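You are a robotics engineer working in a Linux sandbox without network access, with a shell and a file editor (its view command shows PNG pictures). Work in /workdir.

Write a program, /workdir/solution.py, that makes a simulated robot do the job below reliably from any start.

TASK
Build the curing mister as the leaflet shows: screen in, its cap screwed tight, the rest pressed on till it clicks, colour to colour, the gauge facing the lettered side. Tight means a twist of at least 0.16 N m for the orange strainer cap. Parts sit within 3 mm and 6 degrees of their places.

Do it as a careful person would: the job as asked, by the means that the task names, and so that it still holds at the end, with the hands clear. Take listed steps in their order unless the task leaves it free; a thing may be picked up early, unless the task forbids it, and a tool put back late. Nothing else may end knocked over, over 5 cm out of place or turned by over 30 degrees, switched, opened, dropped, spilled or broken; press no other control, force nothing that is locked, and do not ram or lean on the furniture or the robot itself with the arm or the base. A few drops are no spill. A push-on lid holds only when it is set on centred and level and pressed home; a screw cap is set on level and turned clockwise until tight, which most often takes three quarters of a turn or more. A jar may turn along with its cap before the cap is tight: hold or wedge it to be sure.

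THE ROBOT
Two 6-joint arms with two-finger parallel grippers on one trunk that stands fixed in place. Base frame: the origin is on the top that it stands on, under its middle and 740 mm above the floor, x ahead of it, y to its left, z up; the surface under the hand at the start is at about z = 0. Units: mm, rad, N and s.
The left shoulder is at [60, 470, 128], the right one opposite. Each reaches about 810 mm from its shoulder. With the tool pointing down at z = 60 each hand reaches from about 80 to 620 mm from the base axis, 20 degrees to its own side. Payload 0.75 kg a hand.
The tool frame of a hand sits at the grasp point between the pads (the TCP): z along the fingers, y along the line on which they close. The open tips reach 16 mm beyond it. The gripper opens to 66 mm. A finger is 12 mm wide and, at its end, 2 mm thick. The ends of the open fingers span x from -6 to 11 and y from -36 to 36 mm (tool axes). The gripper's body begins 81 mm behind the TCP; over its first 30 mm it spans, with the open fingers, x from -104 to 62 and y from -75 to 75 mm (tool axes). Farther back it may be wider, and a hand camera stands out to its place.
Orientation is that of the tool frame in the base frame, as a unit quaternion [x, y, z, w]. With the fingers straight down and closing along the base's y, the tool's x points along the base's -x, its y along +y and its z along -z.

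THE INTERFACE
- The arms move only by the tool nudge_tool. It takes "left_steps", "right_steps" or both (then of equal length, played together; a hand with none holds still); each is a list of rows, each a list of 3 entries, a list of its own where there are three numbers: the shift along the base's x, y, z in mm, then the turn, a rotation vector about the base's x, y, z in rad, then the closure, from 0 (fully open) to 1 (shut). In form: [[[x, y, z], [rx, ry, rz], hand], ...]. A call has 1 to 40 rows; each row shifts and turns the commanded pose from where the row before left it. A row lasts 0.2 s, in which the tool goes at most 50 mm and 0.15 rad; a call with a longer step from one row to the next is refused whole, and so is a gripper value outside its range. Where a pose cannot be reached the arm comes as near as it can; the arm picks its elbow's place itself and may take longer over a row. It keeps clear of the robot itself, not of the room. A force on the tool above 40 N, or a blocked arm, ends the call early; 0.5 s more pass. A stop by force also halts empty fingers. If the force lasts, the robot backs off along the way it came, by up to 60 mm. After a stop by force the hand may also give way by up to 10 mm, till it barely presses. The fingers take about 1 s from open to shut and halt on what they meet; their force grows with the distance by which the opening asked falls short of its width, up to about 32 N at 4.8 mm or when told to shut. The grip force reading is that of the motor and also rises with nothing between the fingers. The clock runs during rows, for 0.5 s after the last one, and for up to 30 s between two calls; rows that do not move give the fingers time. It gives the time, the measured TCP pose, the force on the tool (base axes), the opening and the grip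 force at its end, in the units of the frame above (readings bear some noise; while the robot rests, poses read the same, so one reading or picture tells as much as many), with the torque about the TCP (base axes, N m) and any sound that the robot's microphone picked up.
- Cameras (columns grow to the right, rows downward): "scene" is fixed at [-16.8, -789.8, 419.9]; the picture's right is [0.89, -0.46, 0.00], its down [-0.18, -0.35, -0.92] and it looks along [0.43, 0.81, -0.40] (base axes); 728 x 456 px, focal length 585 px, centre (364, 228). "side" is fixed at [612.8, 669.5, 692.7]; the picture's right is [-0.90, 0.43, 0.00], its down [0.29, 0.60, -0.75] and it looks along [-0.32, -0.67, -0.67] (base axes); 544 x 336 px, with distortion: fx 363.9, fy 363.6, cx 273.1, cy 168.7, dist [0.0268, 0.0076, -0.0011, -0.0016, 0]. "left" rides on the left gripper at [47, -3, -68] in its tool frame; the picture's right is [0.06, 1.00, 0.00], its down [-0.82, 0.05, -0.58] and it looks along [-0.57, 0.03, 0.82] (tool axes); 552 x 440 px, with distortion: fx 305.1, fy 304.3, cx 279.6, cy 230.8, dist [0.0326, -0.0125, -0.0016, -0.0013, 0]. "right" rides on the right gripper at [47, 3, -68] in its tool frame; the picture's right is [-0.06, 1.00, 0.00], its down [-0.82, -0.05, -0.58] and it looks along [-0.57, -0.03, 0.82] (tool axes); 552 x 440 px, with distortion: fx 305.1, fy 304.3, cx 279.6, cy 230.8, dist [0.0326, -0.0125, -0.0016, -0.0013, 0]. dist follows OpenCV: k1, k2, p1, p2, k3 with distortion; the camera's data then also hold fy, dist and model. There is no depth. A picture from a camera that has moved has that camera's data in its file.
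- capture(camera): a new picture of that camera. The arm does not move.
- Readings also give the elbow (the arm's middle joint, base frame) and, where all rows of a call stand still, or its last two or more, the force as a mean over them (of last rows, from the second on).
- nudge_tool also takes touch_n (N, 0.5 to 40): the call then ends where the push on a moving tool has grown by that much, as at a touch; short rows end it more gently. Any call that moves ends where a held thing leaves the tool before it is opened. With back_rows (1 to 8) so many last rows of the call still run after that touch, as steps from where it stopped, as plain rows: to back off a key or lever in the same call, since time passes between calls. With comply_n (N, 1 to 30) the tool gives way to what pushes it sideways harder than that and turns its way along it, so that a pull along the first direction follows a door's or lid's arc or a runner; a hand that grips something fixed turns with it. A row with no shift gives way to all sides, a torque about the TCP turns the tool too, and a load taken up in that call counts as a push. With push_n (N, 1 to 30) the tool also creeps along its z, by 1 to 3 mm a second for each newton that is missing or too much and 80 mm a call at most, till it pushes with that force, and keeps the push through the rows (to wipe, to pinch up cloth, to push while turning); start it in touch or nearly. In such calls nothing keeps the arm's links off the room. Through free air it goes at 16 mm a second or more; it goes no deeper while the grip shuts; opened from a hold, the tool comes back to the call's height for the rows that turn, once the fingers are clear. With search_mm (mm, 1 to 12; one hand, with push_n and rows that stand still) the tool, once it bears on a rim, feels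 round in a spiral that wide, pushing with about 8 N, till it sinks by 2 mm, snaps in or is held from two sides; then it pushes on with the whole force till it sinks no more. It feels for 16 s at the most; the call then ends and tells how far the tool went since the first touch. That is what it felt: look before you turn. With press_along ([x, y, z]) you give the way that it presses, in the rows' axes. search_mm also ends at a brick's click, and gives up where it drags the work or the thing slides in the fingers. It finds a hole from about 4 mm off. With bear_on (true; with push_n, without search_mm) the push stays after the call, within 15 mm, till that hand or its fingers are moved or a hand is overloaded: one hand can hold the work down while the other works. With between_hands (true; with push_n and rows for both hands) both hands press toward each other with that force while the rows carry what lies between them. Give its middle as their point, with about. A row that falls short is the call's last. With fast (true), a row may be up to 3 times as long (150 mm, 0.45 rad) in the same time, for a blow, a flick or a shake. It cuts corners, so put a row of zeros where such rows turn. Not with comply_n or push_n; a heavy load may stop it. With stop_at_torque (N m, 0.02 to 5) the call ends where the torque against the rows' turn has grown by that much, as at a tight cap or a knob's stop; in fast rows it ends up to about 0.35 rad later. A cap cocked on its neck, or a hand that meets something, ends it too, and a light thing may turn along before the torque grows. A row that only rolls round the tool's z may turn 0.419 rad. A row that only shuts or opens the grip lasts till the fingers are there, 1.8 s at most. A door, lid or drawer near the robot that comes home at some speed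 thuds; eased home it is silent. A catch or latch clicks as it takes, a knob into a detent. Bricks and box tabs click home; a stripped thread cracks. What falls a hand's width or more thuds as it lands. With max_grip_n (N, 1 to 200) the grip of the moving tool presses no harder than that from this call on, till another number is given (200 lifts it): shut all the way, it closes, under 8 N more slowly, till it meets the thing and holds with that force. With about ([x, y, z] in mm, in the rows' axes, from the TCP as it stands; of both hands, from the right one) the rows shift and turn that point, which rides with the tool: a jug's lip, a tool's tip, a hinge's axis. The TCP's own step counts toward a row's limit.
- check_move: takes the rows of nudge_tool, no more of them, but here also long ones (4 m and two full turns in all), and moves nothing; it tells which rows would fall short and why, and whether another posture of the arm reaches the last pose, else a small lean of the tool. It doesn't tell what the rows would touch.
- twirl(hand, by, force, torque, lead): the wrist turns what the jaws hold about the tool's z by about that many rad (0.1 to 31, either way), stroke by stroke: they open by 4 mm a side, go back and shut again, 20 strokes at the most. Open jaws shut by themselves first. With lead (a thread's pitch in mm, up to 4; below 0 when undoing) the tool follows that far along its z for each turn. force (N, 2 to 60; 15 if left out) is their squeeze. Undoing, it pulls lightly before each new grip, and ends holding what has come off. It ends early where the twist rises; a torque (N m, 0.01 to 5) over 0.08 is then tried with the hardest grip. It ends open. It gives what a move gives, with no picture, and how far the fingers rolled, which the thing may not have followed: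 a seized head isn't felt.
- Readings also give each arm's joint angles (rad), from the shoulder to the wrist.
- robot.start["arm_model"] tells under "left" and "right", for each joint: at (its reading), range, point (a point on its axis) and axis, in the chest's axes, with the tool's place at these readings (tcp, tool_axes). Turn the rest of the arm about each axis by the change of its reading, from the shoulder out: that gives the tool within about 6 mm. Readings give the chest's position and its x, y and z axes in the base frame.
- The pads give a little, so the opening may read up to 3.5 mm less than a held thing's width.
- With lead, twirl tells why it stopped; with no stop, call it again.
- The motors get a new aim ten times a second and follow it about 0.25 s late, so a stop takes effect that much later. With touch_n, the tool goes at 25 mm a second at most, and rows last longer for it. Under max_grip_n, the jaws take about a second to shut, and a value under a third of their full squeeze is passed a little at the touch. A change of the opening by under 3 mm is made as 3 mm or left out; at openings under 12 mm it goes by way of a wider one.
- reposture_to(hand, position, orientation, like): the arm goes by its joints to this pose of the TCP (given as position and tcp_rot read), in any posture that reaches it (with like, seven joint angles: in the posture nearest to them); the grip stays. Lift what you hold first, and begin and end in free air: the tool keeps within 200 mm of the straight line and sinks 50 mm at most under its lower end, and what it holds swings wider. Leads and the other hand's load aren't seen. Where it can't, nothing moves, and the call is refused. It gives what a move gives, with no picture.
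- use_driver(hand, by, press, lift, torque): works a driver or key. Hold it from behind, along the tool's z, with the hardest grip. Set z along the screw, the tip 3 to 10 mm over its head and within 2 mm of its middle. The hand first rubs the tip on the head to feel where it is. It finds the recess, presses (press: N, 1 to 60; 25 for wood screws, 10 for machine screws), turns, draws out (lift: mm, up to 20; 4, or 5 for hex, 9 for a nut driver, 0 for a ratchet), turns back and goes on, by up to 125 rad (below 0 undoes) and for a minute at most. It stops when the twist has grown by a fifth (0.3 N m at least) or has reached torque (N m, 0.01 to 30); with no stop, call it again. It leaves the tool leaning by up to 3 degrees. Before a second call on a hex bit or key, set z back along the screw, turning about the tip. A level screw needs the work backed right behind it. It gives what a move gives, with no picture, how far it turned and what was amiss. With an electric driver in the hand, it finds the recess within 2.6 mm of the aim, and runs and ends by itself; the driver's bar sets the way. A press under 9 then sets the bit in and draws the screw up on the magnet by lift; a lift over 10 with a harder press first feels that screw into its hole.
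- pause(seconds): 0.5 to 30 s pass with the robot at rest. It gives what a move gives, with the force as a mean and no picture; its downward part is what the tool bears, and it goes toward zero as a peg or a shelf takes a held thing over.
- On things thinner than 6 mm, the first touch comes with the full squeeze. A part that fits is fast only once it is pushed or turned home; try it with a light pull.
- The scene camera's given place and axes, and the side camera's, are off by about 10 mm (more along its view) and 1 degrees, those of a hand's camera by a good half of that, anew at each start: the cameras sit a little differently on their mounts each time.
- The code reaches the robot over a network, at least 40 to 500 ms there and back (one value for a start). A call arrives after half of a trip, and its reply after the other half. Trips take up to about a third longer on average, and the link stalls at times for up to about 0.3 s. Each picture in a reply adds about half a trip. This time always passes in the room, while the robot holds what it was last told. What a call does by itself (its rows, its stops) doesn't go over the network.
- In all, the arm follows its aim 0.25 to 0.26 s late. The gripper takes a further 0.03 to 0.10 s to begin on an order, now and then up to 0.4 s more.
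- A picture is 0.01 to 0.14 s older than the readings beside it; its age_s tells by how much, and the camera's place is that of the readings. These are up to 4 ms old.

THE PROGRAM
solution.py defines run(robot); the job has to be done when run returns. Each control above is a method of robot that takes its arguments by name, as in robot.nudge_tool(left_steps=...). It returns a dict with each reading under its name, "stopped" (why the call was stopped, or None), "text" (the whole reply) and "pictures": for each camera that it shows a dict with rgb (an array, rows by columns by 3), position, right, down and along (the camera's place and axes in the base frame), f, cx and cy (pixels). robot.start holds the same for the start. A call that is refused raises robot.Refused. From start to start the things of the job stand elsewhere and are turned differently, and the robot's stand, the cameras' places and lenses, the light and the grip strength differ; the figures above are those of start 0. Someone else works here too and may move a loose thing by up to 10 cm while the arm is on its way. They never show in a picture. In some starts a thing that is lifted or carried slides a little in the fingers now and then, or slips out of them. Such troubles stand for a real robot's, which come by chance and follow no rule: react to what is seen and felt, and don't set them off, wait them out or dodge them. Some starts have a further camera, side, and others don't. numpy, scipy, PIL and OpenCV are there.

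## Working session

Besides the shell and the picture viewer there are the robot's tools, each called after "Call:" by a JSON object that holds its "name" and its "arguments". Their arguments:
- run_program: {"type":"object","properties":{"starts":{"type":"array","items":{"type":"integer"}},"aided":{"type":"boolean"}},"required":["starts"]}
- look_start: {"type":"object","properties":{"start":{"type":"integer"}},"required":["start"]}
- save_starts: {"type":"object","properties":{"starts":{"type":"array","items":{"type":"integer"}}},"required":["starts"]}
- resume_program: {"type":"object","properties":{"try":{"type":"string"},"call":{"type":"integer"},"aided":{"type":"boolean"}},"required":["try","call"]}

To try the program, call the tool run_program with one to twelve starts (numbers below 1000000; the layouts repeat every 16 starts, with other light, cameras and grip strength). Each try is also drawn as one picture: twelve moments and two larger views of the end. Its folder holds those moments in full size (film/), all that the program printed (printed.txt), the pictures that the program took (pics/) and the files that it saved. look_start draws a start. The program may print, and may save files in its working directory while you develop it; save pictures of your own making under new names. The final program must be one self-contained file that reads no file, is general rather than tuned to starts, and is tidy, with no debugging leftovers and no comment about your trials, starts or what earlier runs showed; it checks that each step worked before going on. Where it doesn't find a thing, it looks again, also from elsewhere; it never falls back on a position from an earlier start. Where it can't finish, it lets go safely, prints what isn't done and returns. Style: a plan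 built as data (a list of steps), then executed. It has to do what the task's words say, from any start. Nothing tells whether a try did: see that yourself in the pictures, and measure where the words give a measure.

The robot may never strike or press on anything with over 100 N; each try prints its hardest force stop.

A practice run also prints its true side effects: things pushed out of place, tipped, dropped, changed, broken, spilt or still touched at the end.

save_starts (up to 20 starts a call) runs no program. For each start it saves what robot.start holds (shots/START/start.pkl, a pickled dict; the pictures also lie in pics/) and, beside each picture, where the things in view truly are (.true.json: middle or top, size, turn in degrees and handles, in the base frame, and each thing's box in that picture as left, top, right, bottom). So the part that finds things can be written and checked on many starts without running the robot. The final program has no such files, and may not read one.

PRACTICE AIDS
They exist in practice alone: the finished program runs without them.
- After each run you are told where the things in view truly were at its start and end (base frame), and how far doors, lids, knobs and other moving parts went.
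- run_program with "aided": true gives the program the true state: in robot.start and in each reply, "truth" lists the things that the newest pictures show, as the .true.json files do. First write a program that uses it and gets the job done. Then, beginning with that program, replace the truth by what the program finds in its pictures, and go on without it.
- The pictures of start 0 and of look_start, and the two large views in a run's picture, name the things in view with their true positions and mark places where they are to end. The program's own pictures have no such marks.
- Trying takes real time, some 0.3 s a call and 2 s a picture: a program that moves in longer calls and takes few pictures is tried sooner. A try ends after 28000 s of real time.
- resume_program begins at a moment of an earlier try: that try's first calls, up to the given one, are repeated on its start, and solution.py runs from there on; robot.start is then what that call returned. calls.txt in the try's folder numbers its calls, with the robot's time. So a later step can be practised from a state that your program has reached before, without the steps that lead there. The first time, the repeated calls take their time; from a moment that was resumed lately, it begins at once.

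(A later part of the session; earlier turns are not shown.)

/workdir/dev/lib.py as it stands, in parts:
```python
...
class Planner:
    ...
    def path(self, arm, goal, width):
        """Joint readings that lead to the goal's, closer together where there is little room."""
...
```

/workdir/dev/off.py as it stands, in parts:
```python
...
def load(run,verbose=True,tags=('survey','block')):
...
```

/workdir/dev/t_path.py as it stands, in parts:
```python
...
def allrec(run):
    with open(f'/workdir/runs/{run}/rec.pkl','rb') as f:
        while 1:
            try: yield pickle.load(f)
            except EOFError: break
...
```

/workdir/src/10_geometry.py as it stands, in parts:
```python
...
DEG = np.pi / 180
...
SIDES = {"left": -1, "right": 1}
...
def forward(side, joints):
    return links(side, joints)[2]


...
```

```bash
cd /workdir; cat src/25_parts.py src/40_search.py; cat dev/spy.py
```

```text
# ---------------------------------------------------------------- the board, the block and the parts

BOARD_TOP, BOARD_HALF = 12.0, np.array([165, 420])
PEGS = [(62, y) for y in (-365, -295, -225, 235, 320)]
BLOCK_TOP, BLOCK_HALF, WASHER, SPIGOT_LENGTH = 37.0, np.array([150, 55]), 3.0, 10.5
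WELL, WELL_TOP = (-116, 24), 22.0
SPIGOTS = {"gauge": (-46, 30, 4.9, "steel"), "drain cap": (-119, -36, 3.9, "black"), "hose tail": (-51, -31, 4.9, "blue"),
           "red riser": (14, 30, 4.9, "red"), "yellow riser": (67, 30, 4.9, "yellow"), "green riser": (120, 30, 4.9, "green"),
           "red knob": (14, -31, 3.9, "red"), "yellow knob": (67, -31, 3.9, "yellow"), "green knob": (120, -31, 3.9, "green")}


def slab(half, profile):
    return [(sx * (half[0] - inset), sy * (half[1] - inset), z) for sx in (-1, 1) for sy in (-1, 1) for inset, z in profile]


def block_shape(fitted=()):
    """The block and the parts on it. The origin is the middle of the top face; the lettered side faces -y."""
    cones = [cone("brass", 0, WELL_TOP, 16.4, at=WELL + (0,))]
    hulls = [("block", slab(BLOCK_HALF, ((2, 0), (0, -2), (0, -23.5), (1.5, -25))))]
    for x, y, radius, colour in SPIGOTS.values():
        cones.append(cone("brass", WASHER, WASHER + SPIGOT_LENGTH, radius, at=(x, y, 0)))
        if colour == "steel":
            hulls.append((colour, [(x + 12.4 * np.cos(a), y + 12.4 * np.sin(a), z)
                                   for a in np.arange(6) * 60 * DEG for z in (0, WASHER)]))
        else:
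            cones.append(cone(colour, 0, WASHER, 12.45, at=(x, y, 0)))
    for part in fitted:
        cones += list(part.shape.cones + np.r_[part.seat, np.zeros(7)])
    return Shape(cones, hulls, edge_step=2.2, face_step=7.0)


BOARD = Shape([cone("wood", 0, 12, 4.5, at=peg + (0,)) for peg in PEGS],
              [("wood", slab(BOARD_HALF, ((1, 0), (0, -1), (0, -BOARD_TOP))))], edge_step=4.0, face_step=18.0)


@dataclass(frozen=True)
class Hold:
    """Where the pads go: at a height and half a width apart, along y turned by spin about z and then by slant about x.

    A makeshift hold only serves to get a part out of a tight place.
    """
    height: float
    radius: float
    spin: float = 0.0
    slant: float = 0.0
    makeshift: bool = False


@dataclass(eq=False)
class Part:
    """seat: where its origin belongs on the block; entry: how far above that it first meets its spigot or well.

    ledge: the height at which shut fingers can bear on it; lying: its tilt when it lies; bore: its socket's radius.
    """
    name: str
    shape: Shape
    colours: tuple
    length: float
    holds: list
    seat: tuple
    ledge: float = 0.0
    entry: float = SPIGOT_LENGTH
    lying: float = 90 * DEG
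    bore: float = 0.0
    round: bool = True
    reversible: bool = False
    stands_on_head: bool = False
    confirmed: bool = False
    pose: np.ndarray = None
    held: bool = False
    fitted: bool = False

    def middle(self, pose=None):
        pose = self.pose if pose is None else pose
        return pose[..., :3, 3] + pose[..., :3, 2] * self.length / 2


def make_parts():
    """All the parts by name, those that are hardest to mistake first."""
    def on_spigot(name, height=0.0):
        return SPIGOTS[name][:2] + (WASHER + height,)

    def makeshift(*rows):
        return [Hold(*row, makeshift=True) for row in rows]

    def by_its_ends(length):
        return makeshift((length / 2, length / 2, 0, 90))

    risers, knobs, nozzles = [], [], []
    for colour, length in (("red", 78), ("yellow", 103), ("green", 128)):
        riser = [cone(colour, 0, 17.4, 10.45), cone(colour, 17.4, 18.2, 10.45, 9.6), cone("white", 18.2, length - 14, 6.95),
                 cone("white", length - 14, length - 9.8, 8.8), cone("brass", length - 9.8, length - 0.5, 3.9)]
        knob = [cone(colour, 0, 13.4, 8.9), cone(colour, 13.4, 15.3, 8.9, 14.2), cone(colour, 15.3, 25.9, 14.2),
                cone(colour, 25.9, 26.9, 14.2, 13.2)]
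        nozzle = [cone(colour, 0, 19.2, 9.5), cone(colour, 19.2, 23, 9.5, 5), cone("brass", 23, 28, 4.45, 3.6)]
        risers.append(Part(colour + " riser", Shape(riser, face_step=5.0), (colour,), length,
                           [Hold(13, 10.5)] + makeshift((34, 7), (length - 26, 7)), on_spigot(colour + " riser"), 18, lying=91.3 * DEG))
        knobs.append(Part(colour + " knob", Shape(knob), (colour,), 27, [Hold(20.5, 14.2)] + by_its_ends(27),
                          on_spigot(colour + " knob"), 27, lying=93 * DEG, stands_on_head=True))
        nozzles.append(Part(colour + " nozzle", Shape(nozzle, face_step=3.5), (colour,), 28, [Hold(11, 9.5)] + by_its_ends(28),
                            on_spigot(colour + " riser", length - 10), 20, entry=10))
    dial = dict(at=(0, 0, 40), axis=(0, 1, 0))
    gauge = [cone("steel", 0, 17.3, 10.45), cone("steel", 17.3, 21, 4.2), cone("black", -8.8, 9.7, 19.85, **dial),
             cone("white", -9.9, -8.8, 17.5, **dial)]
    gauge_holds = [Hold(40, 20, 90), Hold(40, 20, -90), Hold(40, 9.3), Hold(40, 9.3, 180)] + makeshift(
        *[(height, radius, spin, slant) for spin in (-90, 90)
          for height, radius, slant in ((9, 10.5, 0), (40, 20, -45), (40, 20, -23), (40, 20, 23), (40, 20, 45))])
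    tail = [cone("blue", 0, 17.5, 10.45), cone("blue", 17.5, 25, 8.5, 6.4)] + [cone("blue", z, z + 7, 7.6, 6.4) for z in (25, 32, 39)]
    screen = [cone("white", 0, 3.9, 11.3), cone("mesh", 3.9, 38.1, 10.85), cone("white", 38.1, 42, 11.3)]
    others = [Part("strainer cap", Shape([cone("orange", 0, 38.9, 20.7), cone("orange", 38.9, 41.5, 20.7, 17.7)], face_step=6.0),
                   ("orange",), 42, [Hold(30, 20.7)] + makeshift((19, 20.7), (9, 20.7)), WELL + (8,), entry=WELL_TOP - 8, bore=17),
              Part("gauge", Shape(gauge, face_step=5.0), ("black", "steel"), 60, gauge_holds,
                   on_spigot("gauge"), 60, lying=92 * DEG, round=False),
              Part("hose tail", Shape(tail), ("blue",), 46, [Hold(13.5, 10.5)] + makeshift((33, 7.5)) + by_its_ends(46),
                   on_spigot("hose tail"), 17.5, lying=96 * DEG),
              Part("screen", Shape(screen), ("white", "mesh"), 42, [Hold(33, 11)] + makeshift((21, 11)) + by_its_ends(42),
                   WELL + (0,), entry=WELL_TOP, reversible=True),
              Part("drain cap", Shape([cone("black", 0, 18.5, 9.47), cone("black", 18.5, 19.9, 9.47, 8.4)], face_step=3.0),
                   ("black",), 20, [Hold(12, 9.45)] + by_its_ends(20), on_spigot("drain cap"), 20, bore=4.3)]
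    return {part.name: part for part in risers + knobs + nozzles + others}
# ---------------------------------------------------------------- finding things in pictures

def resting_poses(part, states):
    """Poses from rows of: middle x, y, z, heading, tilt, roll."""
    x, y, z, yaw, tilt, roll = states.T
    return shift(x, y, z) @ turn(Z, yaw) @ turn(Y, tilt) @ turn(Z, roll) @ shift(z=-part.length / 2)


def level_poses(states):
    return shift(*states.T[:3]) @ turn(Z, states[:, 3])


def colour_patches(view, cells, material, smallest, largest):
    """Pixel lists of the connected patches of a material's colour whose area (mm^2) is plausible."""
    evidence = EVIDENCE[cells, MATERIALS.index(material)]
    mask = cv2.morphologyEx((evidence > 0.3).astype(np.uint8), cv2.MORPH_OPEN, np.ones((3, 3), np.uint8))
    count, labels, stats, centres = cv2.connectedComponentsWithStats(mask)
    falls = -rotate(view.camera, view.rays(centres))[:, 2]
    areas = stats[:, cv2.CC_STAT_AREA] * ((view.camera[2, 3] - 25) / np.maximum(falls, 0.01) / view.focal[0]) ** 2
    return [np.argwhere(labels[top:top + height, left:left + width] == label)[:, ::-1] + [left, top]
            for label, (left, top, width, height, _) in enumerate(stats)
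            if label and falls[label] > 0.3 and smallest < areas[label] < largest]


def lay_over(view, patch, shape, material, poses):
    """The x and y shifts that put the material, or a piece of it, roughly onto the patch."""
    points, _, _, materials = shape.skin
    pieces = shape.cones[shape.cones[:, 9] == MATERIALS.index(material)]
    centres = np.vstack([pieces[:, :3] + pieces[:, 3:6] * pieces[:, 6:7] / 2, points[materials == MATERIALS.index(material)].mean(0)])
    points = apply(poses, RANDOM.choice(centres, len(poses))[:, None])[:, 0]
    share = RANDOM.random((len(poses), 1)) ** 2
    rays = rotate(view.camera, view.rays(share * RANDOM.choice(patch, len(poses)) + (1 - share) * patch.mean(0)))
    eye = view.camera[:3, 3]
    return (eye + rays * ((points[:, 2] - eye[2]) / rays[:, 2])[:, None] - points)[:, :2]


def climb(states, score, jitter, apart, keep, least=3, tries=30):
    """Random local search; returns the best few states that differ by more than `apart`."""
    for spread in (1.0, 0.6, 0.35, 0.2, 0.0):
        scores, best = score(states), []
        while len(best) < keep and np.isfinite(scores).any():
            best.append(states[scores.argmax()])
            steps = states - best[-1]
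            steps[:, 3:] = wrap(steps[:, 3:])
            scores[(abs(steps) < apart).all(1)] = -np.inf
        states = np.repeat(best, tries, axis=0)
        states = np.vstack([best, states + RANDOM.normal(size=states.shape) * jitter * spread])
        keep = max(least, keep - 1)
    return np.array(best)


def search_block(shape, view, others, last_pose):
    """The best fit of the block anywhere in the view."""
    seeds, guesses = [], [last_pose]
    for patch in sorted(colour_patches(view, view.cells, "block", 1500, 1e5), key=len)[-3:]:
        states = np.c_[np.zeros((300, 2)), np.full(300, BLOCK_TOP), RANDOM.uniform(-np.pi, np.pi, 300)]
        states[:, :2] = lay_over(view, patch, shape, "block", level_poses(states))
        seeds.append(states)
    if seeds:
        best = climb(np.vstack(seeds), lambda states: agreement(shape, level_poses(states), view)[1],
                     [14, 14, 0, 0.12], [25, 25, 1, 0.4], keep=7)
        guesses += [pose @ turn(Z, angle) for pose in level_poses(best) for angle in (0, np.pi)]
    return max((fit_edges(shape, guess, [view], stiffness((15, 15, 15, 4, 4, 4)), others, (12, 8, 5, 3, 2, 2))
                for guess in guesses), key=lambda fit: fit.support ** 2 * np.sqrt(fit.count))


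def search_board(views, block, assembly):
    """The fit of the board that lies under the block, with its pegs on the far side."""
    def wood_within(states):
        return np.array([wood @ (abs(apply(inv(pose), points)[:, :2]) < BOARD_HALF).all(1) for pose in level_poses(states)])

    points = block[:3, 3] * [1, 1, 0] + RANDOM.uniform([-350, -650, BOARD_TOP], [350, 650, BOARD_TOP], (15000, 3))
    cells = [view.cells_at(view.pixels(apply(inv(view.camera), points)), without(view, [(assembly, block)], 3)) for view in views]
    wood = EVIDENCE[cells, MATERIALS.index("wood")].sum(0).clip(-1, 1)
    states = np.r_[block[:2, 3], BOARD_TOP, 0] + RANDOM.uniform(-1, 1, (150, 4)) * [120, 200, 0, 0.1]
    for spread in (1.0, 0.3):
        states = climb(states, wood_within, spread * np.array([25, 40, 0, 0.05]), [5, 5, 1, 0.02], keep=3, least=1)
    return fit_edges(BOARD, level_poses(states)[0], views, stiffness((20, 20, 0.01, 0.001, 0.001, 3)), [(assembly, block)], (12, 8, 5))


def without(view, scene, grow, cells=None):
    """The view's colour cells, less those that the scene explains."""
    mask = view.silhouette([(shape, inv(view.camera) @ pose) for shape, pose in scene], grow)
    return np.where(mask, UNSEEN, view.cells if cells is None else cells)


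def halo(part, poses, view, cells):
    """Evidence for the part's colour just outside of it, which speaks for a larger thing."""
    points, normals, areas, materials = (values[::2] for values in part.shape.skin)
    poses = inv(view.camera) @ poses
    points, normals = apply(poses, points + 3.5 * normals), rotate(poses, normals)
    sideways = abs((points * normals).sum(-1)) < 0.3 * norm(points)
    evidence = EVIDENCE[view.cells_at(view.pixels(points), cells), materials]
    return (2 * areas * sideways * np.maximum(evidence, 0)).sum(-1)


def search_part(room, part, views, masked, allowed, effort):
    """For each way of resting, the poses that match the colours best; `allowed` vets the middle's place."""
    def score(states):
        poses, total = resting_poses(part, states), np.zeros(len(states))
        for view, cells in zip(views, masked):
            shown = view.shows(view.pixels(apply(inv(view.camera), states[:, :3])), -20)
            if shown.any():
                total[shown] += agreement(part.shape, poses[shown], view, cells)[1] - halo(part, poses[shown], view, cells)
        return np.where(allowed(states[:, :3]), total - 0.1 * abs(total) * (room.gap(part, poses) / 4) ** 2, -1e9)

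    def seeds(tilt, count):
        found = [np.zeros((0, 6))]
        for view, colour, patch in patches:
            states = np.c_[np.zeros((count, 2)), np.full(count, 20.0), RANDOM.uniform(-np.pi, np.pi, count),
                           np.full(count, tilt), RANDOM.choice([-90, 90], count) * DEG]
            for _ in range(2):
                states[:, :2] += lay_over(view, patch, part.shape, colour, resting_poses(part, states))
                states[:, 2] -= room.gap(part, resting_poses(part, states)) * RANDOM.choice([1, 1, 1, 0.5], count)
            found.append(states[allowed(states[:, :3])])
        return np.vstack(found)

    def nearly_allowed(view, patch):
        ray, eye = rotate(view.camera, view.rays(patch.mean(0))), view.camera[:3, 3]
        return allowed(eye + ray * (20 - eye[2]) / ray[2] + RANDOM.normal(size=(30, 3)) * [part.length / 3, part.length / 3, 0]).any()

    patches = [(view, colour, patch) for view, cells in zip(views, masked) for colour in part.colours
               for patch in colour_patches(view, cells, colour, 40, 6000) if nearly_allowed(view, patch)]
    spin = 0 if part.round else 0.3
    stances = [(part.lying, 40, [4, 4, 2.5, 0.3, 0.1, 0], 6, 3), (0, 8 if part.round else 24, [4, 4, 2, spin, 0, 0], 3, 2)]
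    stances += [(np.pi, 8, [4, 4, 2, 0, 0, 0], 2, 1)] * part.stands_on_head
    guesses = []
    for tilt, count, jitter, keep, least in stances:
        states, keep, least = seeds(tilt, count * effort), keep * effort, least * effort
        if tilt == 0 and len(states) and part.round:
            on_pegs = np.c_[apply(room.board, np.c_[PEGS, [part.length / 2] * len(PEGS)]), np.zeros((len(PEGS), 3))]
            states = np.vstack([states, on_pegs])
        if len(states):
            best = climb(states, score, jitter, [9, 9, 30, 0.9 if jitter[3] else 9, 0.7, 9 if part.round else 1], keep, least, 24)
            guesses += list(zip(score(best), resting_poses(part, best)))
    top = max([value for value, _ in guesses], default=0)
    return [pose for value, pose in guesses if value > min(0.4 * top, top - 300)]


def turned_over(part, pose):
    return pose @ shift(z=part.length) @ turn(Y, np.pi)


def socket_shows(part, pose, views):
    """Positive where the end at the part's origin shows a dark bore, negative where it is plainly closed."""
    angles = np.linspace(0, 2 * np.pi, 24, endpoint=False)
    ring = np.c_[np.cos(angles), np.sin(angles), np.zeros(24)]
    circles, total = np.array([0.55 * part.bore * ring, (part.bore + part.holds[0].radius) / 2 * ring]), 0.0
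    for view in views:
        seen = inv(view.camera) @ pose
        facing, pixels = unit(seen[:3, 3]) @ seen[:3, 2], view.pixels(apply(seen, circles))
        if facing > 0.3 and (view.cells_at(pixels) != UNSEEN).all():
            inside, around = np.log(np.median(view.sample(pixels).mean(2), axis=1) + 8)
            total += (facing - 0.2) * min(around - inside - 0.13, 0.2)
    return total


def resting_prior(part, pose):
    """How firmly a fit is tied to the pose in which the part rests."""
    if abs(pose[2, 2]) > 0.8:
        return stiffness((5, 5, 2, 0.5, 0.5, 0.5 if part.round else 30))
    return stiffness((5, 5, 2, 0.5, 4, 20), turn(Z, heading(pose[:, 2])))


def judge(room, part, guess, views, masked, reaches=(8, 5, 3, 2)):
    """How well the guess fits, from 0 to 1, once it is refined in the views that show it best; and its new pose."""
    seen = np.array([agreement(part.shape, guess, *pair) for pair in zip(views, masked)])
    worth = seen[:, 0] / norm(np.array([view.camera[:3, 3] for view in views]) - guess[:3, 3]) ** 2
    chosen = [index for index in np.argsort(worth)[-3:] if worth[index] > 0.25 * worth.max()]
    fit = fit_edges(part.shape, guess, [views[index] for index in chosen], resting_prior(part, guess),
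                    room.scene(guess[:3, 3], part), reaches, play=0.8 if len(chosen) > 1 else 0.01)
    area, colour = sum((np.array(agreement(part.shape, fit.pose, views[index], masked[index])) for index in chosen), np.zeros(2))
    return fit.support * min(1, fit.count / 40) * (0.7 + 0.3 * colour / max(area, 1)), fit.pose


def locate(room, parts, views, allowed, on_block=False, effort=1):
    """The merit and pose of those parts that are found in the views, at places that allowed(part, points) admits."""
    def match(part):
        guesses = search_part(room, part, views, masked, lambda points: allowed(part, points), effort)
        return max([judge(room, part, guess, views, masked) for guess in guesses], key=lambda result: result[0], default=(0, None))

    known = [(Shape(room.assembly.cones) if on_block else room.assembly, room.block)]
    known += [(part.shape, part.pose) for part in room.loose() if part not in parts]
    masked = [without(view, known, 4) for view in views]
    matches, found = {part: match(part) for part in parts}, {}
    while matches:
        part = max(matches, key=lambda part: matches[part][0] + 0.002 * part.length)
        merit, pose = matches.pop(part)
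        if merit > 0.4:
            if part.bore:
                pose = max((pose, turned_over(part, pose)), key=lambda way: socket_shows(part, way, views) + 0.01 * way[2, 2])
            found[part] = merit, pose
            masked = [without(view, [(part.shape, pose)], 4, cells) for view, cells in zip(views, masked)]
            for other, (_, place) in matches.items():
                if place is not None and distances(np.array(cylinders(part.shape, pose)), other.middle(place)[None]).min() < 12:
                    matches[other] = match(other)
    return found


def find_in_hand(part, grasp, view, others):
    """The fit of a held part, looked for around the pose in the tool frame that it should have."""
    def slid(states):
        x, _, z, pitch = states.T
        return view.tool @ shift(x + PAD[0], 0, z + PAD[2]) @ turn(Y, pitch) @ shift(*-PAD) @ grasp

    prior = stiffness((4, 0.6, 4, 1.5, 8, 1.5 if part.round else 3), view.tool)
    fits = [fit_edges(part.shape, view.tool @ grasp, [view], prior, others, (14, 9, 5, 3, 2, 2))]
    if fits[0].support < 0.75:
        states = RANDOM.normal(size=(300, 4)) * [5, 0, 5, 0.3]
        best = climb(states, lambda states: agreement(part.shape, slid(states), view)[1] - halo(part, slid(states), view, None),
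                     [2, 0, 2, 0.1], [4, 1, 4, 0.15], keep=4)
        fits += [fit_edges(part.shape, guess, [view], prior, others, (9, 5, 3, 2, 2)) for guess in slid(best)]
    return max(fits, key=lambda fit: fit.support * min(1, fit.count / 40) + 0.05 * (fit is fits[0]))
import sys,pickle,time,os,traceback,functools
np.set_printoptions(linewidth=220,suppress=True,precision=2)
NAMES={'strainer screen':'screen','orange strainer cap':'strainer cap','pressure gauge':'gauge','blue hose tail':'hose tail','black drain cap':'drain cap'}
def tname(n): return NAMES.get(n,n.replace(' tap',''))
class G: depth=0; spy=None; b=None; f=open('log.txt','w',buffering=1); rec=open('rec.pkl','wb'); npic=0
def log(*a): print('%4d %5.0f %4.0f'%(G.spy.n,G.spy.last['time'],time.process_time()),' '*G.depth,*a,file=G.f)
def D6(d): return np.r_[d[:3],d[3:]/DEG]
class Spy:
    def __init__(s,robot): s.r=robot; s.start=robot.start; s.Refused=robot.Refused; s.last=robot.start; s.truth={}; s.n=0; s.note(robot.start); G.spy=s
    def note(s,r):
        for t in r.get('truth') or []: s.truth[tname(t['name'])]=t
    def __getattr__(s,n):
        def f(**k):
            try: r=getattr(s.r,n)(**k)
            except s.Refused as e: log('REFUSED',n,e); raise
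            s.n+=1; s.note(r)
            if n=='capture': s.pic=r['pictures'][k['camera']]; s.fresh=[tname(t['name']) for t in r.get('truth') or []]
            else:
                s.last=r
                if r['stopped'] or r.get('heard'): log('!! stopped',r['stopped'],'heard',r.get('heard'))
            return r
        return f
def wrap_(owner,name,after=None,before=None,indent=True):
    old=owner[name] if isinstance(owner,dict) else getattr(owner,name)
    @functools.wraps(old)
    def new(*a,**k):
        if before: log(name,before(*a,**k))
        G.depth+=indent
        try: r=old(*a,**k)
        except Setback as e:
            if not getattr(e,'told',0): e.told=1; log('SETBACK in',name,e)
            raise
        except Exception as e:
            if not getattr(e,'told',0): e.told=1; log('VALUEERROR',traceback.format_exc())
            raise
        finally: G.depth-=indent
        if after:
            m=after(r,*a,**k)
            if m is not None: log(name+'>',m)
        return r
    if isinstance(owner,dict): owner[name]=new
    else: setattr(owner,name,new)
def terr(p,pose):
    t=G.spy.truth.get(p.name)
    if t is None or pose is None: return ''
    return 'err %s tilt %.0f/%.0f'%((p.middle(pose)-t['centre']).round(1),tilt_of(pose)/DEG,t['tilt'])
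def lean_of(g): return round(np.arctan2(-g[2,0],-g[2,2])/DEG) if abs(g[1,1])>.5 else round(np.arctan2(norm(g[:2,2]),-g[2,2])/DEG*np.sign(-g[2,0]))
def true_seat(p):
    t=G.spy.truth.get(p.name); b=G.spy.truth.get('mister block')
    if t is None or b is None: return ''
    B=shift(*b['centre'][:2],BLOCK_TOP)@turn(Z,b['yaw']*DEG)
    return 'TRUE off %s tilt %s yaw %.0f blk %s %s'%((t['centre']-p.middle(B@shift(*p.seat))).round(),t['tilt'],wrap((t['yaw']-b['yaw'])*DEG)/DEG,b['centre'][:2],b['yaw'])
def status(a):
    r=a.reply; return 'F %s T %s w %.1f'%(r[a.hand+'_contact_force'],r[a.hand+'_torque'],a.width)
def on_look(v,a):
    G.npic+=1; v.n=G.npic; b=G.b; R=b.room
    pickle.dump(dict(n=G.npic,call=G.spy.n,hand=a.hand,pic={k:x for k,x in G.spy.pic.items() if k!='rgb'},camera=v.camera,tool=v.tool,reading=v.reading,mount=a.mount,width=a.width,held=a.held and a.held.name,grasp=a.grasp,block=R.block,board=R.board,
      fitted=[p.name for p in R.parts.values() if p.fitted],poses={p.name:p.pose for p in R.loose()},truth={n:G.spy.truth[n] for n in G.spy.fresh},state=R.calibration.state.copy(),guess=R.calibration.block_guess),G.rec); G.rec.flush()
def instrument():
    B=Builder; g=globals()
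    wrap_(Arm,'look',on_look,indent=False)
    for n in ('press_on','drop_in','screw_on','inspect','search_near'): wrap_(B,n,before=lambda s,p,*a:p.name,after=(lambda r,s,p,*a:'DONE '+p.name) if n in('press_on','drop_in','screw_on') else None)
    for n in ('get_ready','recover','put_aside','lower_onto','find_block'): wrap_(B,n,before=lambda *a,**k:'')
    wrap_(B,'survey',before=lambda s:'',after=lambda r,s:'board %s missing %s'%(s.room.board[:2,3],[p.name for p in s.room.parts.values() if p.pose is None and not p.fitted]))
    wrap_(g,'fit_mount',after=lambda r,v,w,m:None if r is not None else 'FAILED')
    wrap_(g,'locate',after=lambda r,room,parts,views,*a:'#%d '%views[-1].n+'; '.join('%s %.2f %s'%(p.name,m,terr(p,P)) for p,(m,P) in r.items()))
    wrap_(B,'take_in',after=lambda r,s,a,v,f:'#%d %s sup %.2f n %d chi %.0f moved %s'%(v.n,r,f.support,f.count,getattr(s.calibration,'surprise',0),D6(between(s.room.block,f.pose))[[0,1,2,5]].round(1)))
    wrap_(Planner,'route',after=lambda l,s,p,*a:'NO ROUTE' if l is None else '%s lean %d r %.0f cost %.1f spot %s'%(l.arm.hand,lean_of(l.grip),l.radius,l.cost,None if l.spot is None else (l.spot[:3,3].round(),l.spot[:3,2].round(1))))
    wrap_(B,'pick',before=lambda s,p,l:p.name)
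    wrap_(B,'set_down',before=lambda s,a,sp,**k:sp[:3,3])
    wrap_(B,'let_go',before=lambda s,a,p,r:status(a))
    wrap_(B,'make_room',before=lambda s,p:p.name); wrap_(B,'press_on_ledge',before=lambda s,a,p:p.name); wrap_(Calibration,'loosen_all',before=lambda s:''); wrap_(B,'finish',before=lambda s:'')
    old=g['judge']
    def judge(room,part,guess,views,masked,reaches=(8,5,3,2)):
        m,P=old(room,part,guess,views,masked,reaches)
        if len(reaches)>4: log('judge #%d %.2f moved %s %s'%(views[0].n,m,D6(between(guess,P)).round(1),terr(part,P)))
        return m,P
    g['judge']=judge
    wrap_(g,'find_in_hand',after=lambda f,p,gr,v,o:'#%d sup %.2f n %d change %s y %.1f w %.1f %s'%(v.n,f.support,f.count,D6(between(gr,inv(v.tool)@f.pose)).round(1),(inv(v.tool)@f.pose)[1,3],G.b.active.width,terr(p,f.pose)))
    wrap_(Arm,'settle',after=lambda r,a,t,p,*x,**k:'%s %s'%(r,(apply(a.tool,apply(inv(t),p))-p).round(1)))
    wrap_(Arm,'wiggle_to',after=lambda r,a,*x:'over %s entry %.1f %s'%(G.b.over_seat(a).round(1),a.held.entry,status(a)))
    old_f=Arm.follow
    def follow(a,path,free=True,**k):
        q0,a0,w0,ls=a.joints,a.aim.copy(),a.lag.ways.copy(),a.lag.state.copy()
        r=old_f(a,path,free,**k)
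        pickle.dump(dict(move=a.hand,call=G.spy.n,q0=q0,a0=a0,w0=w0,lag=ls,goal=np.array(path[-1]),steps=len(path),aim=a.aim,q=a.joints,ways=a.lag.ways,free=free,ok=r,by=sys._getframe(1).f_code.co_name,F=a.reply[a.hand+'_contact_force']),G.rec)
        if getattr(G,'pressing',0): log('push over',G.b.over_seat(a).round(1) if a.held else (a.tool[:3,3]-G.t0[:3,3]).round(1),'tilt',D6(between(G.t0,a.tool))[3:].round(1),status(a))
        return r
    Arm.follow=follow
    def bp(s,a): G.pressing=1; G.t0=a.tool; return 'lean %.0f q2 %.2f'%(180-tilt_of(a.tool)/DEG,a.joints[2])
    def ap(r,s,a): G.pressing=0; return r
    wrap_(B,'press_home',before=bp,after=ap)
    wrap_(B,'sits_right',after=lambda r,s,a,p:'%s %s %s'%(r,terr(p,s.room.seat(p)),true_seat(p)))
    wrap_(B,'fit_on_seat',after=lambda r,s,a,p,v,*x:'#%d %s'%(v.n,None if r is None else D6(r).round(1)))
    wrap_(B,'turn_cap',after=lambda r,s,a,p,*x:'%s w %.1f'%((r*100).round(),a.width))
    wrap_(B,'grip_cap',after=lambda r,s,a,p,*x:'h %.1f w %.1f %s'%(r,a.width,true_seat(p)))
    wrap_(Planner,'stroke',after=lambda r,s,p:'%s %d deg lean %d'%(r[0].hand,5*len(r[1]),lean_of(r[1][0])))
    init=B.__init__
    def ini(s,r): G.b=s; init(s,r)
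    B.__init__=ini
real_run=run
def run(robot):
    spy=Spy(robot); instrument(); log(os.getcwd())
    if 'choose' in globals(): choose(spy)
    try: real_run(spy)
    except Exception: log(traceback.format_exc()); raise
    log('END')
def layout(spy):
    t=spy.truth['mister block']['centre']
    L=[(371,174),(356,97),(371,68),(323,78),(376,28),(375,56),(323,22),(342,100),(335,80),(401,55),(432,14),(324,3),(437,69),(360,7),(350,85),(324,-35)]
    return int(norm(np.array(L)-t[:2]).argmin())
def only(*words):
    PLAN[2:]=[st for st in ([s for s in stage if any(w in s.part for w in words)] for stage in PLAN[2:]) if st]
```

```bash
cd /workdir; grep -n "SETBACK\|VALUEERROR\|REFUSED\|!! stopped s\|make_room\|press_on_ledge\|loosen_all" runs/019_start44/log.txt | cut -c1-190 | head -40; python3 - <<'E'
import pickle
s=pickle.load(open('shots/0/start.pkl','rb'))
m=s['arm_model']
import numpy as np
np.set_printoptions(suppress=True,precision=3,linewidth=200)
print(type(m['left']))
for k in m['left']: print(k, np.array(m['left'][k]) if not isinstance(m['left'][k],dict) else m['left'][k])
E
```

```text
322: 544  1012   67    SETBACK in pick the fingers did not close on it
385: 636  1175   74    SETBACK in pick the fingers did not close on it
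398: 684  1258   90     SETBACK in find_block no clear way
403: 689  1274   94     !! stopped stopped in row 3 (right hand): the force on the tool passed its limit at 40 N (the readings are from after the stop); the commanded pose is now the measure
404: 693  1281   94     SETBACK in find_block the arm was stopped on its way
409: 697  1286  100     SETBACK in find_block no clear way
413: 702  1305  101    !! stopped stopped in row 11 (right hand): the force on the tool passed its limit at 40 N (the readings are from after the stop); the commanded pose is now the measure
414: 704  1309  101    !! stopped stopped in row 3 (right hand): the force on the tool passed its limit at 46 N (the readings are from after the stop); the commanded pose is now the measured
415: 704  1309  101    SETBACK in inspect the arm was stopped on its way
417: 706  1311  101   !! stopped stopped in row 2 (right hand): the force on the tool passed its limit at 46 N (the readings are from after the stop); the commanded pose is now the measured 
418: 708  1313  101   !! stopped stopped in row 2 (right hand): the force on the tool passed its limit at 43 N (the readings are from after the stop); the commanded pose is now the measured 
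421: 708  1313  107    SETBACK in inspect no clear way
423: 710  1321  107   !! stopped stopped in row 3 (right hand): the force on the tool passed its limit at 40 N (the readings are from after the stop); the commanded pose is now the measured 
<class 'dict'>
at [1.077 0.506 0.    0.724 0.001 1.925 1.076]
range [[-3.054  3.054]
 [-1.815  1.222]
 [ 0.     0.   ]
 [ 0.035  3.107]
 [-3.054  3.054]
 [-1.833  2.199]
 [-3.054  3.054]]
point [[ 60.  470.  -48. ]
 [ 60.  470.    0. ]
 [ 60.  470.    0. ]
 [153.6 296.  233.5]
 [242.9 130.  300.2]
 [287.6  46.9 333.6]
 [286.8  48.2 228.9]]
axis [[ 0.     0.    -1.   ]
 [ 0.881  0.474  0.   ]
 [ 0.     0.     0.   ]
 [ 0.881  0.474  0.   ]
 [-0.447  0.83  -0.334]
 [ 0.881  0.473 -0.001]
 [ 0.007 -0.012  1.   ]]
slides [False False False False False False False]
tcp [286.2  49.4 133.9]
tool_axes [[-1.     0.     0.007]
 [ 0.     1.     0.012]
 [-0.007  0.012 -1.   ]]
```

```bash
cd /workdir; cat dev/t_path.py | head -60; cat dev/rec.py
```

```text
import sys,re; sys.path.insert(0,'/workdir/dev')
from rec import *
def allrec(run):
    with open(f'/workdir/runs/{run}/rec.pkl','rb') as f:
        while 1:
            try: yield pickle.load(f)
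            except EOFError: break
class FakeArm(Arm):
    def __init__(s,hand,cal): s.hand,s.side,s.calibration,s.held,s.grasp,s.radius,s.w=hand,SIDES[hand],cal,None,None,None,66.; s.q=Watcher.rest_joints(s)
    joints=property(lambda s:s.q); width=property(lambda s:s.w); reading=property(lambda s:forward(s.side,s.q))
def state_at(run,call):
    last=None; q={}; mount={}; after=None
    for r in allrec(run):
        if r['call']>call:
            if 'n' in r: after=r; break
            continue
        if 'n' in r: last=r; mount[r['hand']]=r['mount']
        else: q[r['move']]=r['q']
    room=room_of(last); arms=[FakeArm(h,room.calibration) for h in SIDES]
    if abs(room.board[1,3]-50)>20: room.board=shift(room.board[0,3],50,12)
    for a in arms:
        a.q=q[a.hand]; a.mount=mount[a.hand]
        if last['hand']==a.hand:
            a.w=last['width']
            if last['held']: a.held,a.grasp,a.radius=room.parts[last['held']],last['grasp'],min((g[1] for g in room.parts[last['held']].grips),key=lambda r:abs(2*r-a.w))
    return room,arms,Planner(room,arms),last
def who(pl,a,q,width,loaded):
    room=pl.room; sp=np.vstack(gripper_spheres(width)+((shape_spheres(a.held.shape,a.grasp),) if loaded else ())); e,w,_=links(a.side,q)
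    c=np.vstack([apply(a.tool_at(q),sp[:,:3]),np.linspace(e[:3,3],w[:3,3],6)[2:]]); r=np.r_[sp[:,3],[42]*4]; S=np.array(room.floors()+room.things())
    d=distances(S,c)-r[:,None]; i,j=np.unravel_index(d.argmin(),d.shape); M=np.eye(4); M[:3]=S[j,:12].reshape(3,4)
    return '%.0f sph %s at %s vs #%d %s %s'%(d.min(),sp[i].round() if i<len(sp) else 'arm',c[i].round(),j,inv(M)[:3,3].round(),S[j,12:].round())
if __name__=='__main__':
  for run in sorted(r.split('/')[-1] for a in sys.argv[1:] for r in glob.glob('/workdir/runs/'+a+'*')):
    L=open(f'/workdir/runs/{run}/log.txt').read().split('\n'); part=None
    for l in L:
        m=re.search(r'(?:press_on|drop_in|screw_on) (.*)',l)
        if m and 'SETBACK' not in l: part=m.group(1)
        m=re.search(r'set_down \[(.*)\]',l)
        if m: spot=np.array(m.group(1).split(),float)
        m=re.search(r'SETBACK in (\w+) no clear way',l)
        if not m: continue
        room,arms,pl,last=state_at(run,int(l.split()[0])); p=room.parts[part]; a=arms[last['hand']=='right']; how=m.group(1)
        try:
            if how=='lower_onto':
                spin=inv(room.seat(p))@pl.best_spin(a,a.radius,room.seat(p),p.entry+LIFT); goal=a.joints_for(room.seat(p)@shift(z=p.entry+LIFT)@spin@inv(a.grasp))
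            elif how=='pick':
                leg=pl.route(p); a=leg.arm; a.w=opening(leg.radius); goal=a.joints_for(p.pose@leg.grip@shift(z=-BACK_OFF))
            elif how=='set_down': goal=a.joints_for(shift(z=LIFT)@pl.best_spin(a,a.radius,shift(*spot),LIFT)@inv(a.grasp))
            else: goal=pl.viewpoint(a,p.middle(),140,55)
        except Setback as e: print(run,how,part,e); continue
        t=time.time()
        try: n=len(pl.path(a,goal,a.w))
        except Setback: n='FAIL'
        print(run,how,part,a.hand,n,'%.1fs'%(time.time()-t),a.q,goal); ld=a.held is not None
        print('   from',who(pl,a,a.q,a.w,ld)); print('   to  ',who(pl,a,goal,a.w,ld))
from off import *
def records(run):
    out={}
    with open(f'/workdir/runs/{run}/rec.pkl','rb') as f:
        while 1:
            try: r=pickle.load(f)
            except EOFError: break
            if 'n' in r: r['run']=run; out[r['n']]=r
    return out
def view_of(r):
    fs=sorted((f for f in glob.glob(f"/workdir/runs/{r['run']}/pics/*.*g") if '/000_' not in f),key=lambda f:int(f.split('/')[-1].split('_')[0]))[r['n']-1:]; assert r['hand'] in fs[0]
    v=View(dict(r['pic'],rgb=cv2.imread(fs[0])[...,::-1].copy())); v.camera,v.tool,v.reading,v.hand,v.n=r['camera'],r['tool'],r['reading'],r['hand'],r['n']
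    v.blockers=finger_scene(inv(r['mount']),r['width']); v.mount=r['mount']; return v
def room_of(r):
    cal=Calibration(); cal.state=r['state'].copy(); cal.block_guess=r['guess']; room=Room(cal); room.board=r['board']
    for n in r['fitted']: room.set_fitted(room.parts[n],True)
    for n,p in r['poses'].items(): room.parts[n].pose=p
    if r['held']: room.parts[r['held']].held=True
    return room
def replace(views,room):
    for v in views: v.tool=room.calibration.true_tool(v.hand,v.reading); v.camera=v.tool@v.mount
def crop(v,point,half=60,scale=2,scene=()):
    im=overlay(v,list(scene),scale) if scene else cv2.resize(v.rgb[...,::-1].clip(0,255).astype(np.uint8),None,fx=scale,fy=scale,interpolation=cv2.INTER_CUBIC)
    u=(v.pixels(apply(inv(v.camera),np.array(point,float)))*scale).astype(int); h=int(half*scale)
    im=cv2.copyMakeBorder(im,3*h,3*h,3*h,3*h,cv2.BORDER_CONSTANT); u=np.clip(u,-h,np.array(im.shape[1::-1])-5*h)+3*h
    return label(im[u[1]-h:u[1]+h,u[0]-h:u[0]+h],'#%d'%v.n)
def evid(v,mats):
    return (np.dstack([EVIDENCE[v.cells,MATERIALS.index(m)] for m in mats][::-1])*127+128).astype(np.uint8)
```

```bash
cd /workdir; sed -n 308,325p runs/019_start44/log.txt | cut -c1-200; echo ...; sed -n 376,405p runs/019_start44/log.txt | cut -c1-200
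cat > dev/moves.py <<'E'
import sys; sys.path.insert(0,'/workdir/dev')
from t_path import *
np.set_printoptions(linewidth=220,suppress=True,precision=2)
run,a,b=sys.argv[1],int(sys.argv[2]),int(sys.argv[3])
for r in allrec(run):
    if 'move' in r and a<=r['call']<=b:
        s=SIDES[r['move']]
        print(r['call'],r['move'][0],r['by'][:8],r['ok'],'goal',r['goal'],'q-goal deg',((r['q']-r['goal'])/DEG).round(1),'tcp',forward(s,r['q'])[:3,3].round(),'F',r['F'].round())
E
python3 dev/moves.py 019_start44 528 548; python3 dev/moves.py 019_start44 625 712
```

```text
 516   964   65   let_go F [15.0, -14.4, 25.8] T [0.03, 0.45, -0.02] w 19.0
 521   969   65     take_in> #105 True sup 0.86 n 589 chi 9 moved [-0.5  0.5  0.7  0. ]
 521   969   65    fit_on_seat> #105 [-0.2  0.2  1.1 -0.9  0.  -0.3]
 521   969   65   sits_right> True err [-0.7  1.  -0.2] tilt 0/0 TRUE off [-0. -1.  0.] tilt 0 yaw -1 blk [433.0, 67.0] -98.0
 521   969   65  press_on> DONE gauge
 521   969   65  press_on green knob
 521   969   65   inspect green knob
 527   988   66    locate> #107 green knob 0.94 err [ 0.5  1.4 -0.2] tilt 180/180
 527   988   67   route> right lean -126 r 14 cost 10.9 spot (array([ 274., -222.,   28.]), array([-0.9,  0.5, -0.1]))
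 527   988   67   pick green knob
 530   995   67    judge #108 0.84 moved [-1.8 -0.1 -0.4  0.1 -0.1  0. ] err [-1.2  1.4 -0.6] tilt 180/180
 534   999   67    settle> False [-6.7  3.   5.9]
 539  1004   67    settle> False [-19.7   8.3  16.4]
 540  1006   67    let_go F [3.6, -2.8, 4.0] T [0.22, 0.29, 0.18] w 0.0
 544  1012   67    SETBACK in pick the fingers did not close on it
 544  1012   67  recover 
 546  1014   67  press_on yellow knob
 546  1014   67   inspect yellow knob
...
 614  1137   72  press_on green knob
 614  1137   72   inspect green knob
 619  1149   73    locate> #124 green knob 0.93 err [ 0.9  1.6 -0.3] tilt 180/180
 619  1149   74   route> right lean -126 r 14 cost 11.4 spot (array([ 243., -232.,   28.]), array([-0.9,  0.5, -0.1]))
 619  1149   74   pick green knob
 622  1157   74    judge #125 0.92 moved [-1.6  0.2 -0.   0.3 -0.1 -0. ] err [-0.7  1.9 -0.3] tilt 180/180
 626  1161   74    settle> False [-17.8   9.8  12.4]
 631  1167   74    settle> False [-29.5  11.5  21.1]
 632  1168   74    let_go F [-4.6, 8.0, -9.3] T [-0.09, -0.17, 0.0] w 0.0
 636  1175   74    SETBACK in pick the fingers did not close on it
 636  1175   74  recover 
 638  1176   74  press_on green knob
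 638  1176   74   inspect green knob
 643  1180   75    locate> #127 
 643  1180   75   search_near green knob
 647  1191   75    locate> #129 
 647  1191   75    locate> #129 
 647  1191   75   survey 
 647  1191   75    find_block 
 652  1200   77     take_in> #130 True sup 0.86 n 1525 chi 0 moved [-0.1  0.1  0.  -0. ]
 654  1204   77     take_in> #131 True sup 0.86 n 1069 chi 4 moved [ 0.3  0.  -0.2 -0.1]
 666  1221   78    find_block 
 684  1258   90     SETBACK in find_block no clear way
 684  1258   90  recover 
 686  1266   90  press_on green knob
 686  1266   90   survey 
 686  1266   90    find_block 
 689  1274   94     !! stopped stopped in row 3 (right hand): the force on the tool passed its limit at 40 N (the readings are from after the stop); the commanded pose is now the measured one heard No
 693  1281   94     SETBACK in find_block the arm was stopped on its way
 693  1281   94  recover Traceback (most recent call last):
  File "/workdir/dev/moves.py", line 8, in <module>
    print(r['call'],r['move'][0],r['by'][:8],r['ok'],'goal',r['goal'],'q-goal deg',((r['q']-r['goal'])/DEG).round(1),'tcp',forward(s,r['q'])[:3,3].round(),'F',r['F'].round())
                                                                                                                                                               ^^^^^^^^^^^^
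AttributeError: 'list' object has no attribute 'round'. Did you mean: 'count'?
Traceback (most recent call last):
  File "/workdir/dev/moves.py", line 8, in <module>
    print(r['call'],r['move'][0],r['by'][:8],r['ok'],'goal',r['goal'],'q-goal deg',((r['q']-r['goal'])/DEG).round(1),'tcp',forward(s,r['q'])[:3,3].round(),'F',r['F'].round())
                                                                                                                                                               ^^^^^^^^^^^^
AttributeError: 'list' object has no attribute 'round'. Did you mean: 'count'?
```

```bash
cd /workdir; sed -i "s/r\['F'\].round()/np.round(r['F'])/" dev/moves.py; python3 dev/moves.py 019_start44 528 548;echo; python3 dev/moves.py 019_start44 620 712; sed -n 531,541p runs/019_start44/calls.txt | cut -c1-300
```

```text
529 r travel True goal [ 2.    0.13  2.49 -0.58  1.37  2.74] q-goal deg [-0.2 -0.2 -0.1  0.2  0.  -0.2] tcp [ 104. -309.   41.] F [-1.  3.  8.]
531 r straight True goal [ 1.97  0.16  2.53 -0.62  1.3   2.76] q-goal deg [ 1.3 -0.9 -1.4  1.3  2.1 -0.9] tcp [ 110. -311.   36.] F [-3.  2.  7.]
532 r settle True goal [ 1.97  0.16  2.53 -0.62  1.3   2.76] q-goal deg [ 1.3 -0.7 -1.4  1.2  1.9 -0.8] tcp [ 110. -311.   35.] F [-3.  1.  6.]
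533 r settle True goal [ 1.97  0.16  2.53 -0.62  1.3   2.76] q-goal deg [ 1.2 -0.7 -1.2  1.2  1.9 -0.8] tcp [ 110. -312.   35.] F [-3.  3.  6.]
534 r settle True goal [ 1.97  0.16  2.53 -0.62  1.3   2.76] q-goal deg [ 1.3 -0.7 -1.2  1.2  1.9 -0.8] tcp [ 111. -312.   35.] F [-2.  2.  6.]
535 r straight True goal [ 1.92  0.18  2.57 -0.67  1.24  2.79] q-goal deg [ 3.8 -1.9 -3.4  3.8  5.2 -2. ] tcp [ 111. -313.   34.] F [1. 0. 2.]
536 r settle True goal [ 1.92  0.18  2.57 -0.67  1.24  2.79] q-goal deg [ 3.8 -2.1 -3.4  3.9  5.5 -2.3] tcp [ 111. -313.   35.] F [1. 0. 2.]
537 r settle True goal [ 1.92  0.18  2.57 -0.67  1.24  2.79] q-goal deg [ 3.8 -2.1 -3.4  3.9  5.5 -2.3] tcp [ 111. -313.   34.] F [ 1. -0.  2.]
538 r settle True goal [ 1.92  0.18  2.57 -0.67  1.24  2.79] q-goal deg [ 3.8 -2.1 -3.4  3.9  5.4 -2.3] tcp [ 111. -313.   34.] F [ 1. -0.  2.]
539 r settle True goal [ 1.92  0.18  2.57 -0.67  1.24  2.79] q-goal deg [ 3.8 -2.2 -3.3  3.9  5.4 -2.2] tcp [ 111. -313.   34.] F [ 2. -1.  2.]
544 r straight True goal [ 2.14  0.14  2.24 -0.5   1.64  2.7 ] q-goal deg [ 0.9  0.6 -6.6 -1.2  4.4  0.2] tcp [  32. -250.  110.] F [ 8. -9. -1.]
547 r travel True goal [ 1.39  0.02  2.17 -0.2   1.17  1.27] q-goal deg [ 3.9 -0.7  0.3 -0.2  1.5  6.9] tcp [ 127. -214.   65.] F [ 1. 14. -4.]

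621 r travel True goal [ 2.11  0.08  2.57 -0.65  1.32  2.73] q-goal deg [ -2.7   1.7  -5.2   2.3   3.  -11.7] tcp [  95. -301.   46.] F [1. 2. 5.]
623 r straight True goal [ 2.07  0.11  2.61 -0.7   1.25  2.76] q-goal deg [  0.2   0.2  -5.9   4.9   5.7 -11. ] tcp [  99. -307.   41.] F [-5.  8. -6.]
624 r settle True goal [ 2.07  0.11  2.61 -0.7   1.25  2.76] q-goal deg [ -0.1  -0.   -5.9   5.    5.5 -11.2] tcp [  99. -307.   41.] F [-5.  7. -5.]
625 r settle True goal [ 2.07  0.11  2.61 -0.7   1.25  2.76] q-goal deg [  0.   -0.   -5.7   4.9   5.5 -11.1] tcp [  99. -308.   41.] F [-6.  6. -5.]
626 r settle True goal [ 2.07  0.11  2.61 -0.7   1.25  2.76] q-goal deg [  0.   -0.   -5.8   5.    5.5 -11.1] tcp [  99. -308.   41.] F [-5.  6. -5.]
627 r straight True goal [ 2.01  0.14  2.65 -0.76  1.19  2.78] q-goal deg [  2.   -0.8  -7.9   8.5   8.8 -14.7] tcp [ 102. -309.   39.] F [-7.  7. -8.]
628 r settle True goal [ 2.01  0.14  2.65 -0.76  1.19  2.79] q-goal deg [  2.   -1.1  -7.9   8.6   9.  -14.8] tcp [ 102. -309.   39.] F [-5.  7. -8.]
629 r settle True goal [ 2.01  0.14  2.65 -0.76  1.19  2.79] q-goal deg [  2.   -1.1  -7.9   8.6   9.  -14.8] tcp [ 102. -309.   39.] F [-5.  7. -8.]
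630 r settle True goal [ 2.01  0.14  2.65 -0.76  1.19  2.79] q-goal deg [  1.9  -1.2  -7.9   8.6   8.9 -14.9] tcp [ 102. -309.   39.] F [-3.  6. -8.]
631 r settle True goal [ 2.01  0.14  2.65 -0.76  1.19  2.79] q-goal deg [  1.9  -1.1  -7.9   8.7   9.  -14.9] tcp [ 102. -309.   39.] F [-5.  6. -7.]
636 r straight True goal [ 2.1   0.27  2.1  -0.66  1.65  2.29] q-goal deg [ -3.4   9.5 -12.5 -11.2   2.2  -5.4] tcp [  59. -138.   92.] F [  8. -11.   3.]
639 r travel True goal [ 1.24 -0.01  2.31 -0.06  1.37  1.36] q-goal deg [ 45.1  30.6 -29.  -50.3  18.1  44.8] tcp [  62. -110.   83.] F [  4. -11.   4.]
642 r travel True goal [1.05 0.09 2.2  0.09 1.48 1.58] q-goal deg [ 56.   24.7 -22.8 -58.8  11.8  32.5] tcp [  62. -109.   83.] F [ 2. -5.  3.]
644 r travel True goal [ 1.47 -0.2   2.1  -0.01  1.71  1.09] q-goal deg [ 39.   32.    0.3 -85.6 -13.4  91.4] tcp [ 34. -67. 130.] F [ 6. -9.  6.]
646 r travel True goal [ 1.6  -0.23  2.14 -0.1   1.74  0.77] q-goal deg [ 30.9  35.3  -0.2 -91.3 -13.6 120.7] tcp [ 28. -52. 141.] F [ 5. -9.  5.]
649 r travel True goal [ 0.15 -0.46  1.81 -0.01  1.8   0.09] q-goal deg [ 113.7   55.1    8.5 -106.5   22.2  110.2] tcp [  6. -91. 249.] F [ 3. -5.  4.]
650 l travel True goal [ 0.79  0.26  1.18 -0.06  1.62 -0.69] q-goal deg [ 0.4 -0.1 -0.3 -0.   0.8  0.5] tcp [379. 158. 244.] F [-13.  15.  -9.]
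653 l travel True goal [ 0.65  0.5   1.08  0.15  1.53 -1.24] q-goal deg [ 0.1  0.  -0.  -0.2  0.2  0.6] tcp [441. 141. 164.] F [-19.  14.  -6.]
655 l travel True goal [ 0.37  0.23  1.47 -0.03  1.31 -1.88] q-goal deg [ 0.2  0.2 -0.5  0.   0.4 -0.2] tcp [482. 312. 172.] F [20. -7.  6.]
657 l travel True goal [-0.08  0.37  1.23  0.02  1.5  -2.4 ] q-goal deg [ 0.1  0.4 -0.  -0.3 -0.4 -0. ] tcp [534. 505. 176.] F [-22.  -2.  -8.]
659 l travel True goal [ 0.09  0.21  1.57 -0.27  1.78 -1.85] q-goal deg [-0.2 -0.7  0.8  0.1 -0.6 -0.3] tcp [395. 493. 172.] F [18.  0.  2.]
661 l travel True goal [ 0.39  0.15  1.88  0.07  1.99 -0.62] q-goal deg [-0.3 -0.6  0.5 -0.1 -0.3  0.2] tcp [255. 377. 156.] F [13. -4. -2.]
663 l travel True goal [ 0.23  0.16  1.7   0.28  1.83 -0.4 ] q-goal deg [ 0.3 -0.2  0.3  0.1 -0.1  0.3] tcp [330. 349. 168.] F [-15.   3.  -3.]
665 l travel True goal [ 0.75  0.31  1.57  0.4   1.91 -0.3 ] q-goal deg [-0.2 -0.5  0.5  0.  -0.2  0. ] tcp [242. 200. 162.] F [-13.  12.  -5.]
667 l travel True goal [ 0.15 -0.46  1.81 -0.01  1.79  0.1 ] q-goal deg [-0.5  1.2 -1.   0.4  0.2 -1. ] tcp [276. 439. 290.] F [10. -3. 10.]
670 r travel True goal [ 1.11  0.5   0.94 -0.45  1.42 -1.25] q-goal deg [ 65.8  -3.9  67.2 -75.1  44.2 215.2] tcp [ -12. -130.  241.] F [ 1. -2.  1.]
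674 r travel True goal [ 1.38  0.36  1.46 -1.    1.01 -2.75] q-goal deg [ 88.6   2.5  42.9 -45.9  67.3 294.6] tcp [-198. -252.  240.] F [ 9. -1.  6.]
677 r travel True goal [0.92 0.3  1.37 0.47 0.72 2.1 ] q-goal deg [  70.5  -12.6   85.2 -187.6   57.4   54.3] tcp [ -60. -166.  196.] F [-0.  4. 12.]
680 r travel True goal [0.63 0.54 1.25 1.14 0.74 2.08] q-goal deg [  77.9  -62.4   46.8 -150.7  -40.4  -40.3] tcp [ -93. -109.  443.] F [ 5. -2. -1.]
683 r travel True goal [0.47 0.22 1.42 0.61 1.04 2.43] q-goal deg [  80.3   46.9  -37.3  -30.5  -25.6 -182.3] tcp [-161.  210.   13.] F [-11.  34.  -6.]
689 r travel False goal [ 0.15 -0.46  1.81 -0.01  1.8   0.09] q-goal deg [ 98.8  87.2 -40.6  26.  -80.  -69.9] tcp [-165.  143. -108.] F [-2.  8. -0.]
693 r straight True goal [ 1.87  1.    1.13  0.4   0.44 -1.09] q-goal deg [  10.3  -14.2    9.9  110.3  -23.  -112.4] tcp [-267.  142.   83.] F [-10.  10. -11.]
702 r travel False goal [ 0.15 -0.46  1.81 -0.01  1.8   0.09] q-goal deg [ 113.9   91.1  -22.6 -119.7  -18.5   37.4] tcp [-93.  94.  -6.] F [  7. -12.   8.]
704 r straight False goal [ 2.13  1.05  1.47 -2.1   1.46  0.72] q-goal deg [ -1.9 -10.4 -10.2  61.1 -16.7 -32.2] tcp [-71.  66. -10.] F [  8. -12.   1.]
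531 996.6 s nudge_tool
532 997.4 s nudge_tool
533 998.2 s nudge_tool
534 999.2 s nudge_tool
535 1000.3 s nudge_tool
536 1001.1 s nudge_tool
537 1002.1 s nudge_tool
538 1003.1 s nudge_tool
539 1004.1 s nudge_tool
540 1005.6 s nudge_tool
541 1006.6 s nudge_tool
```

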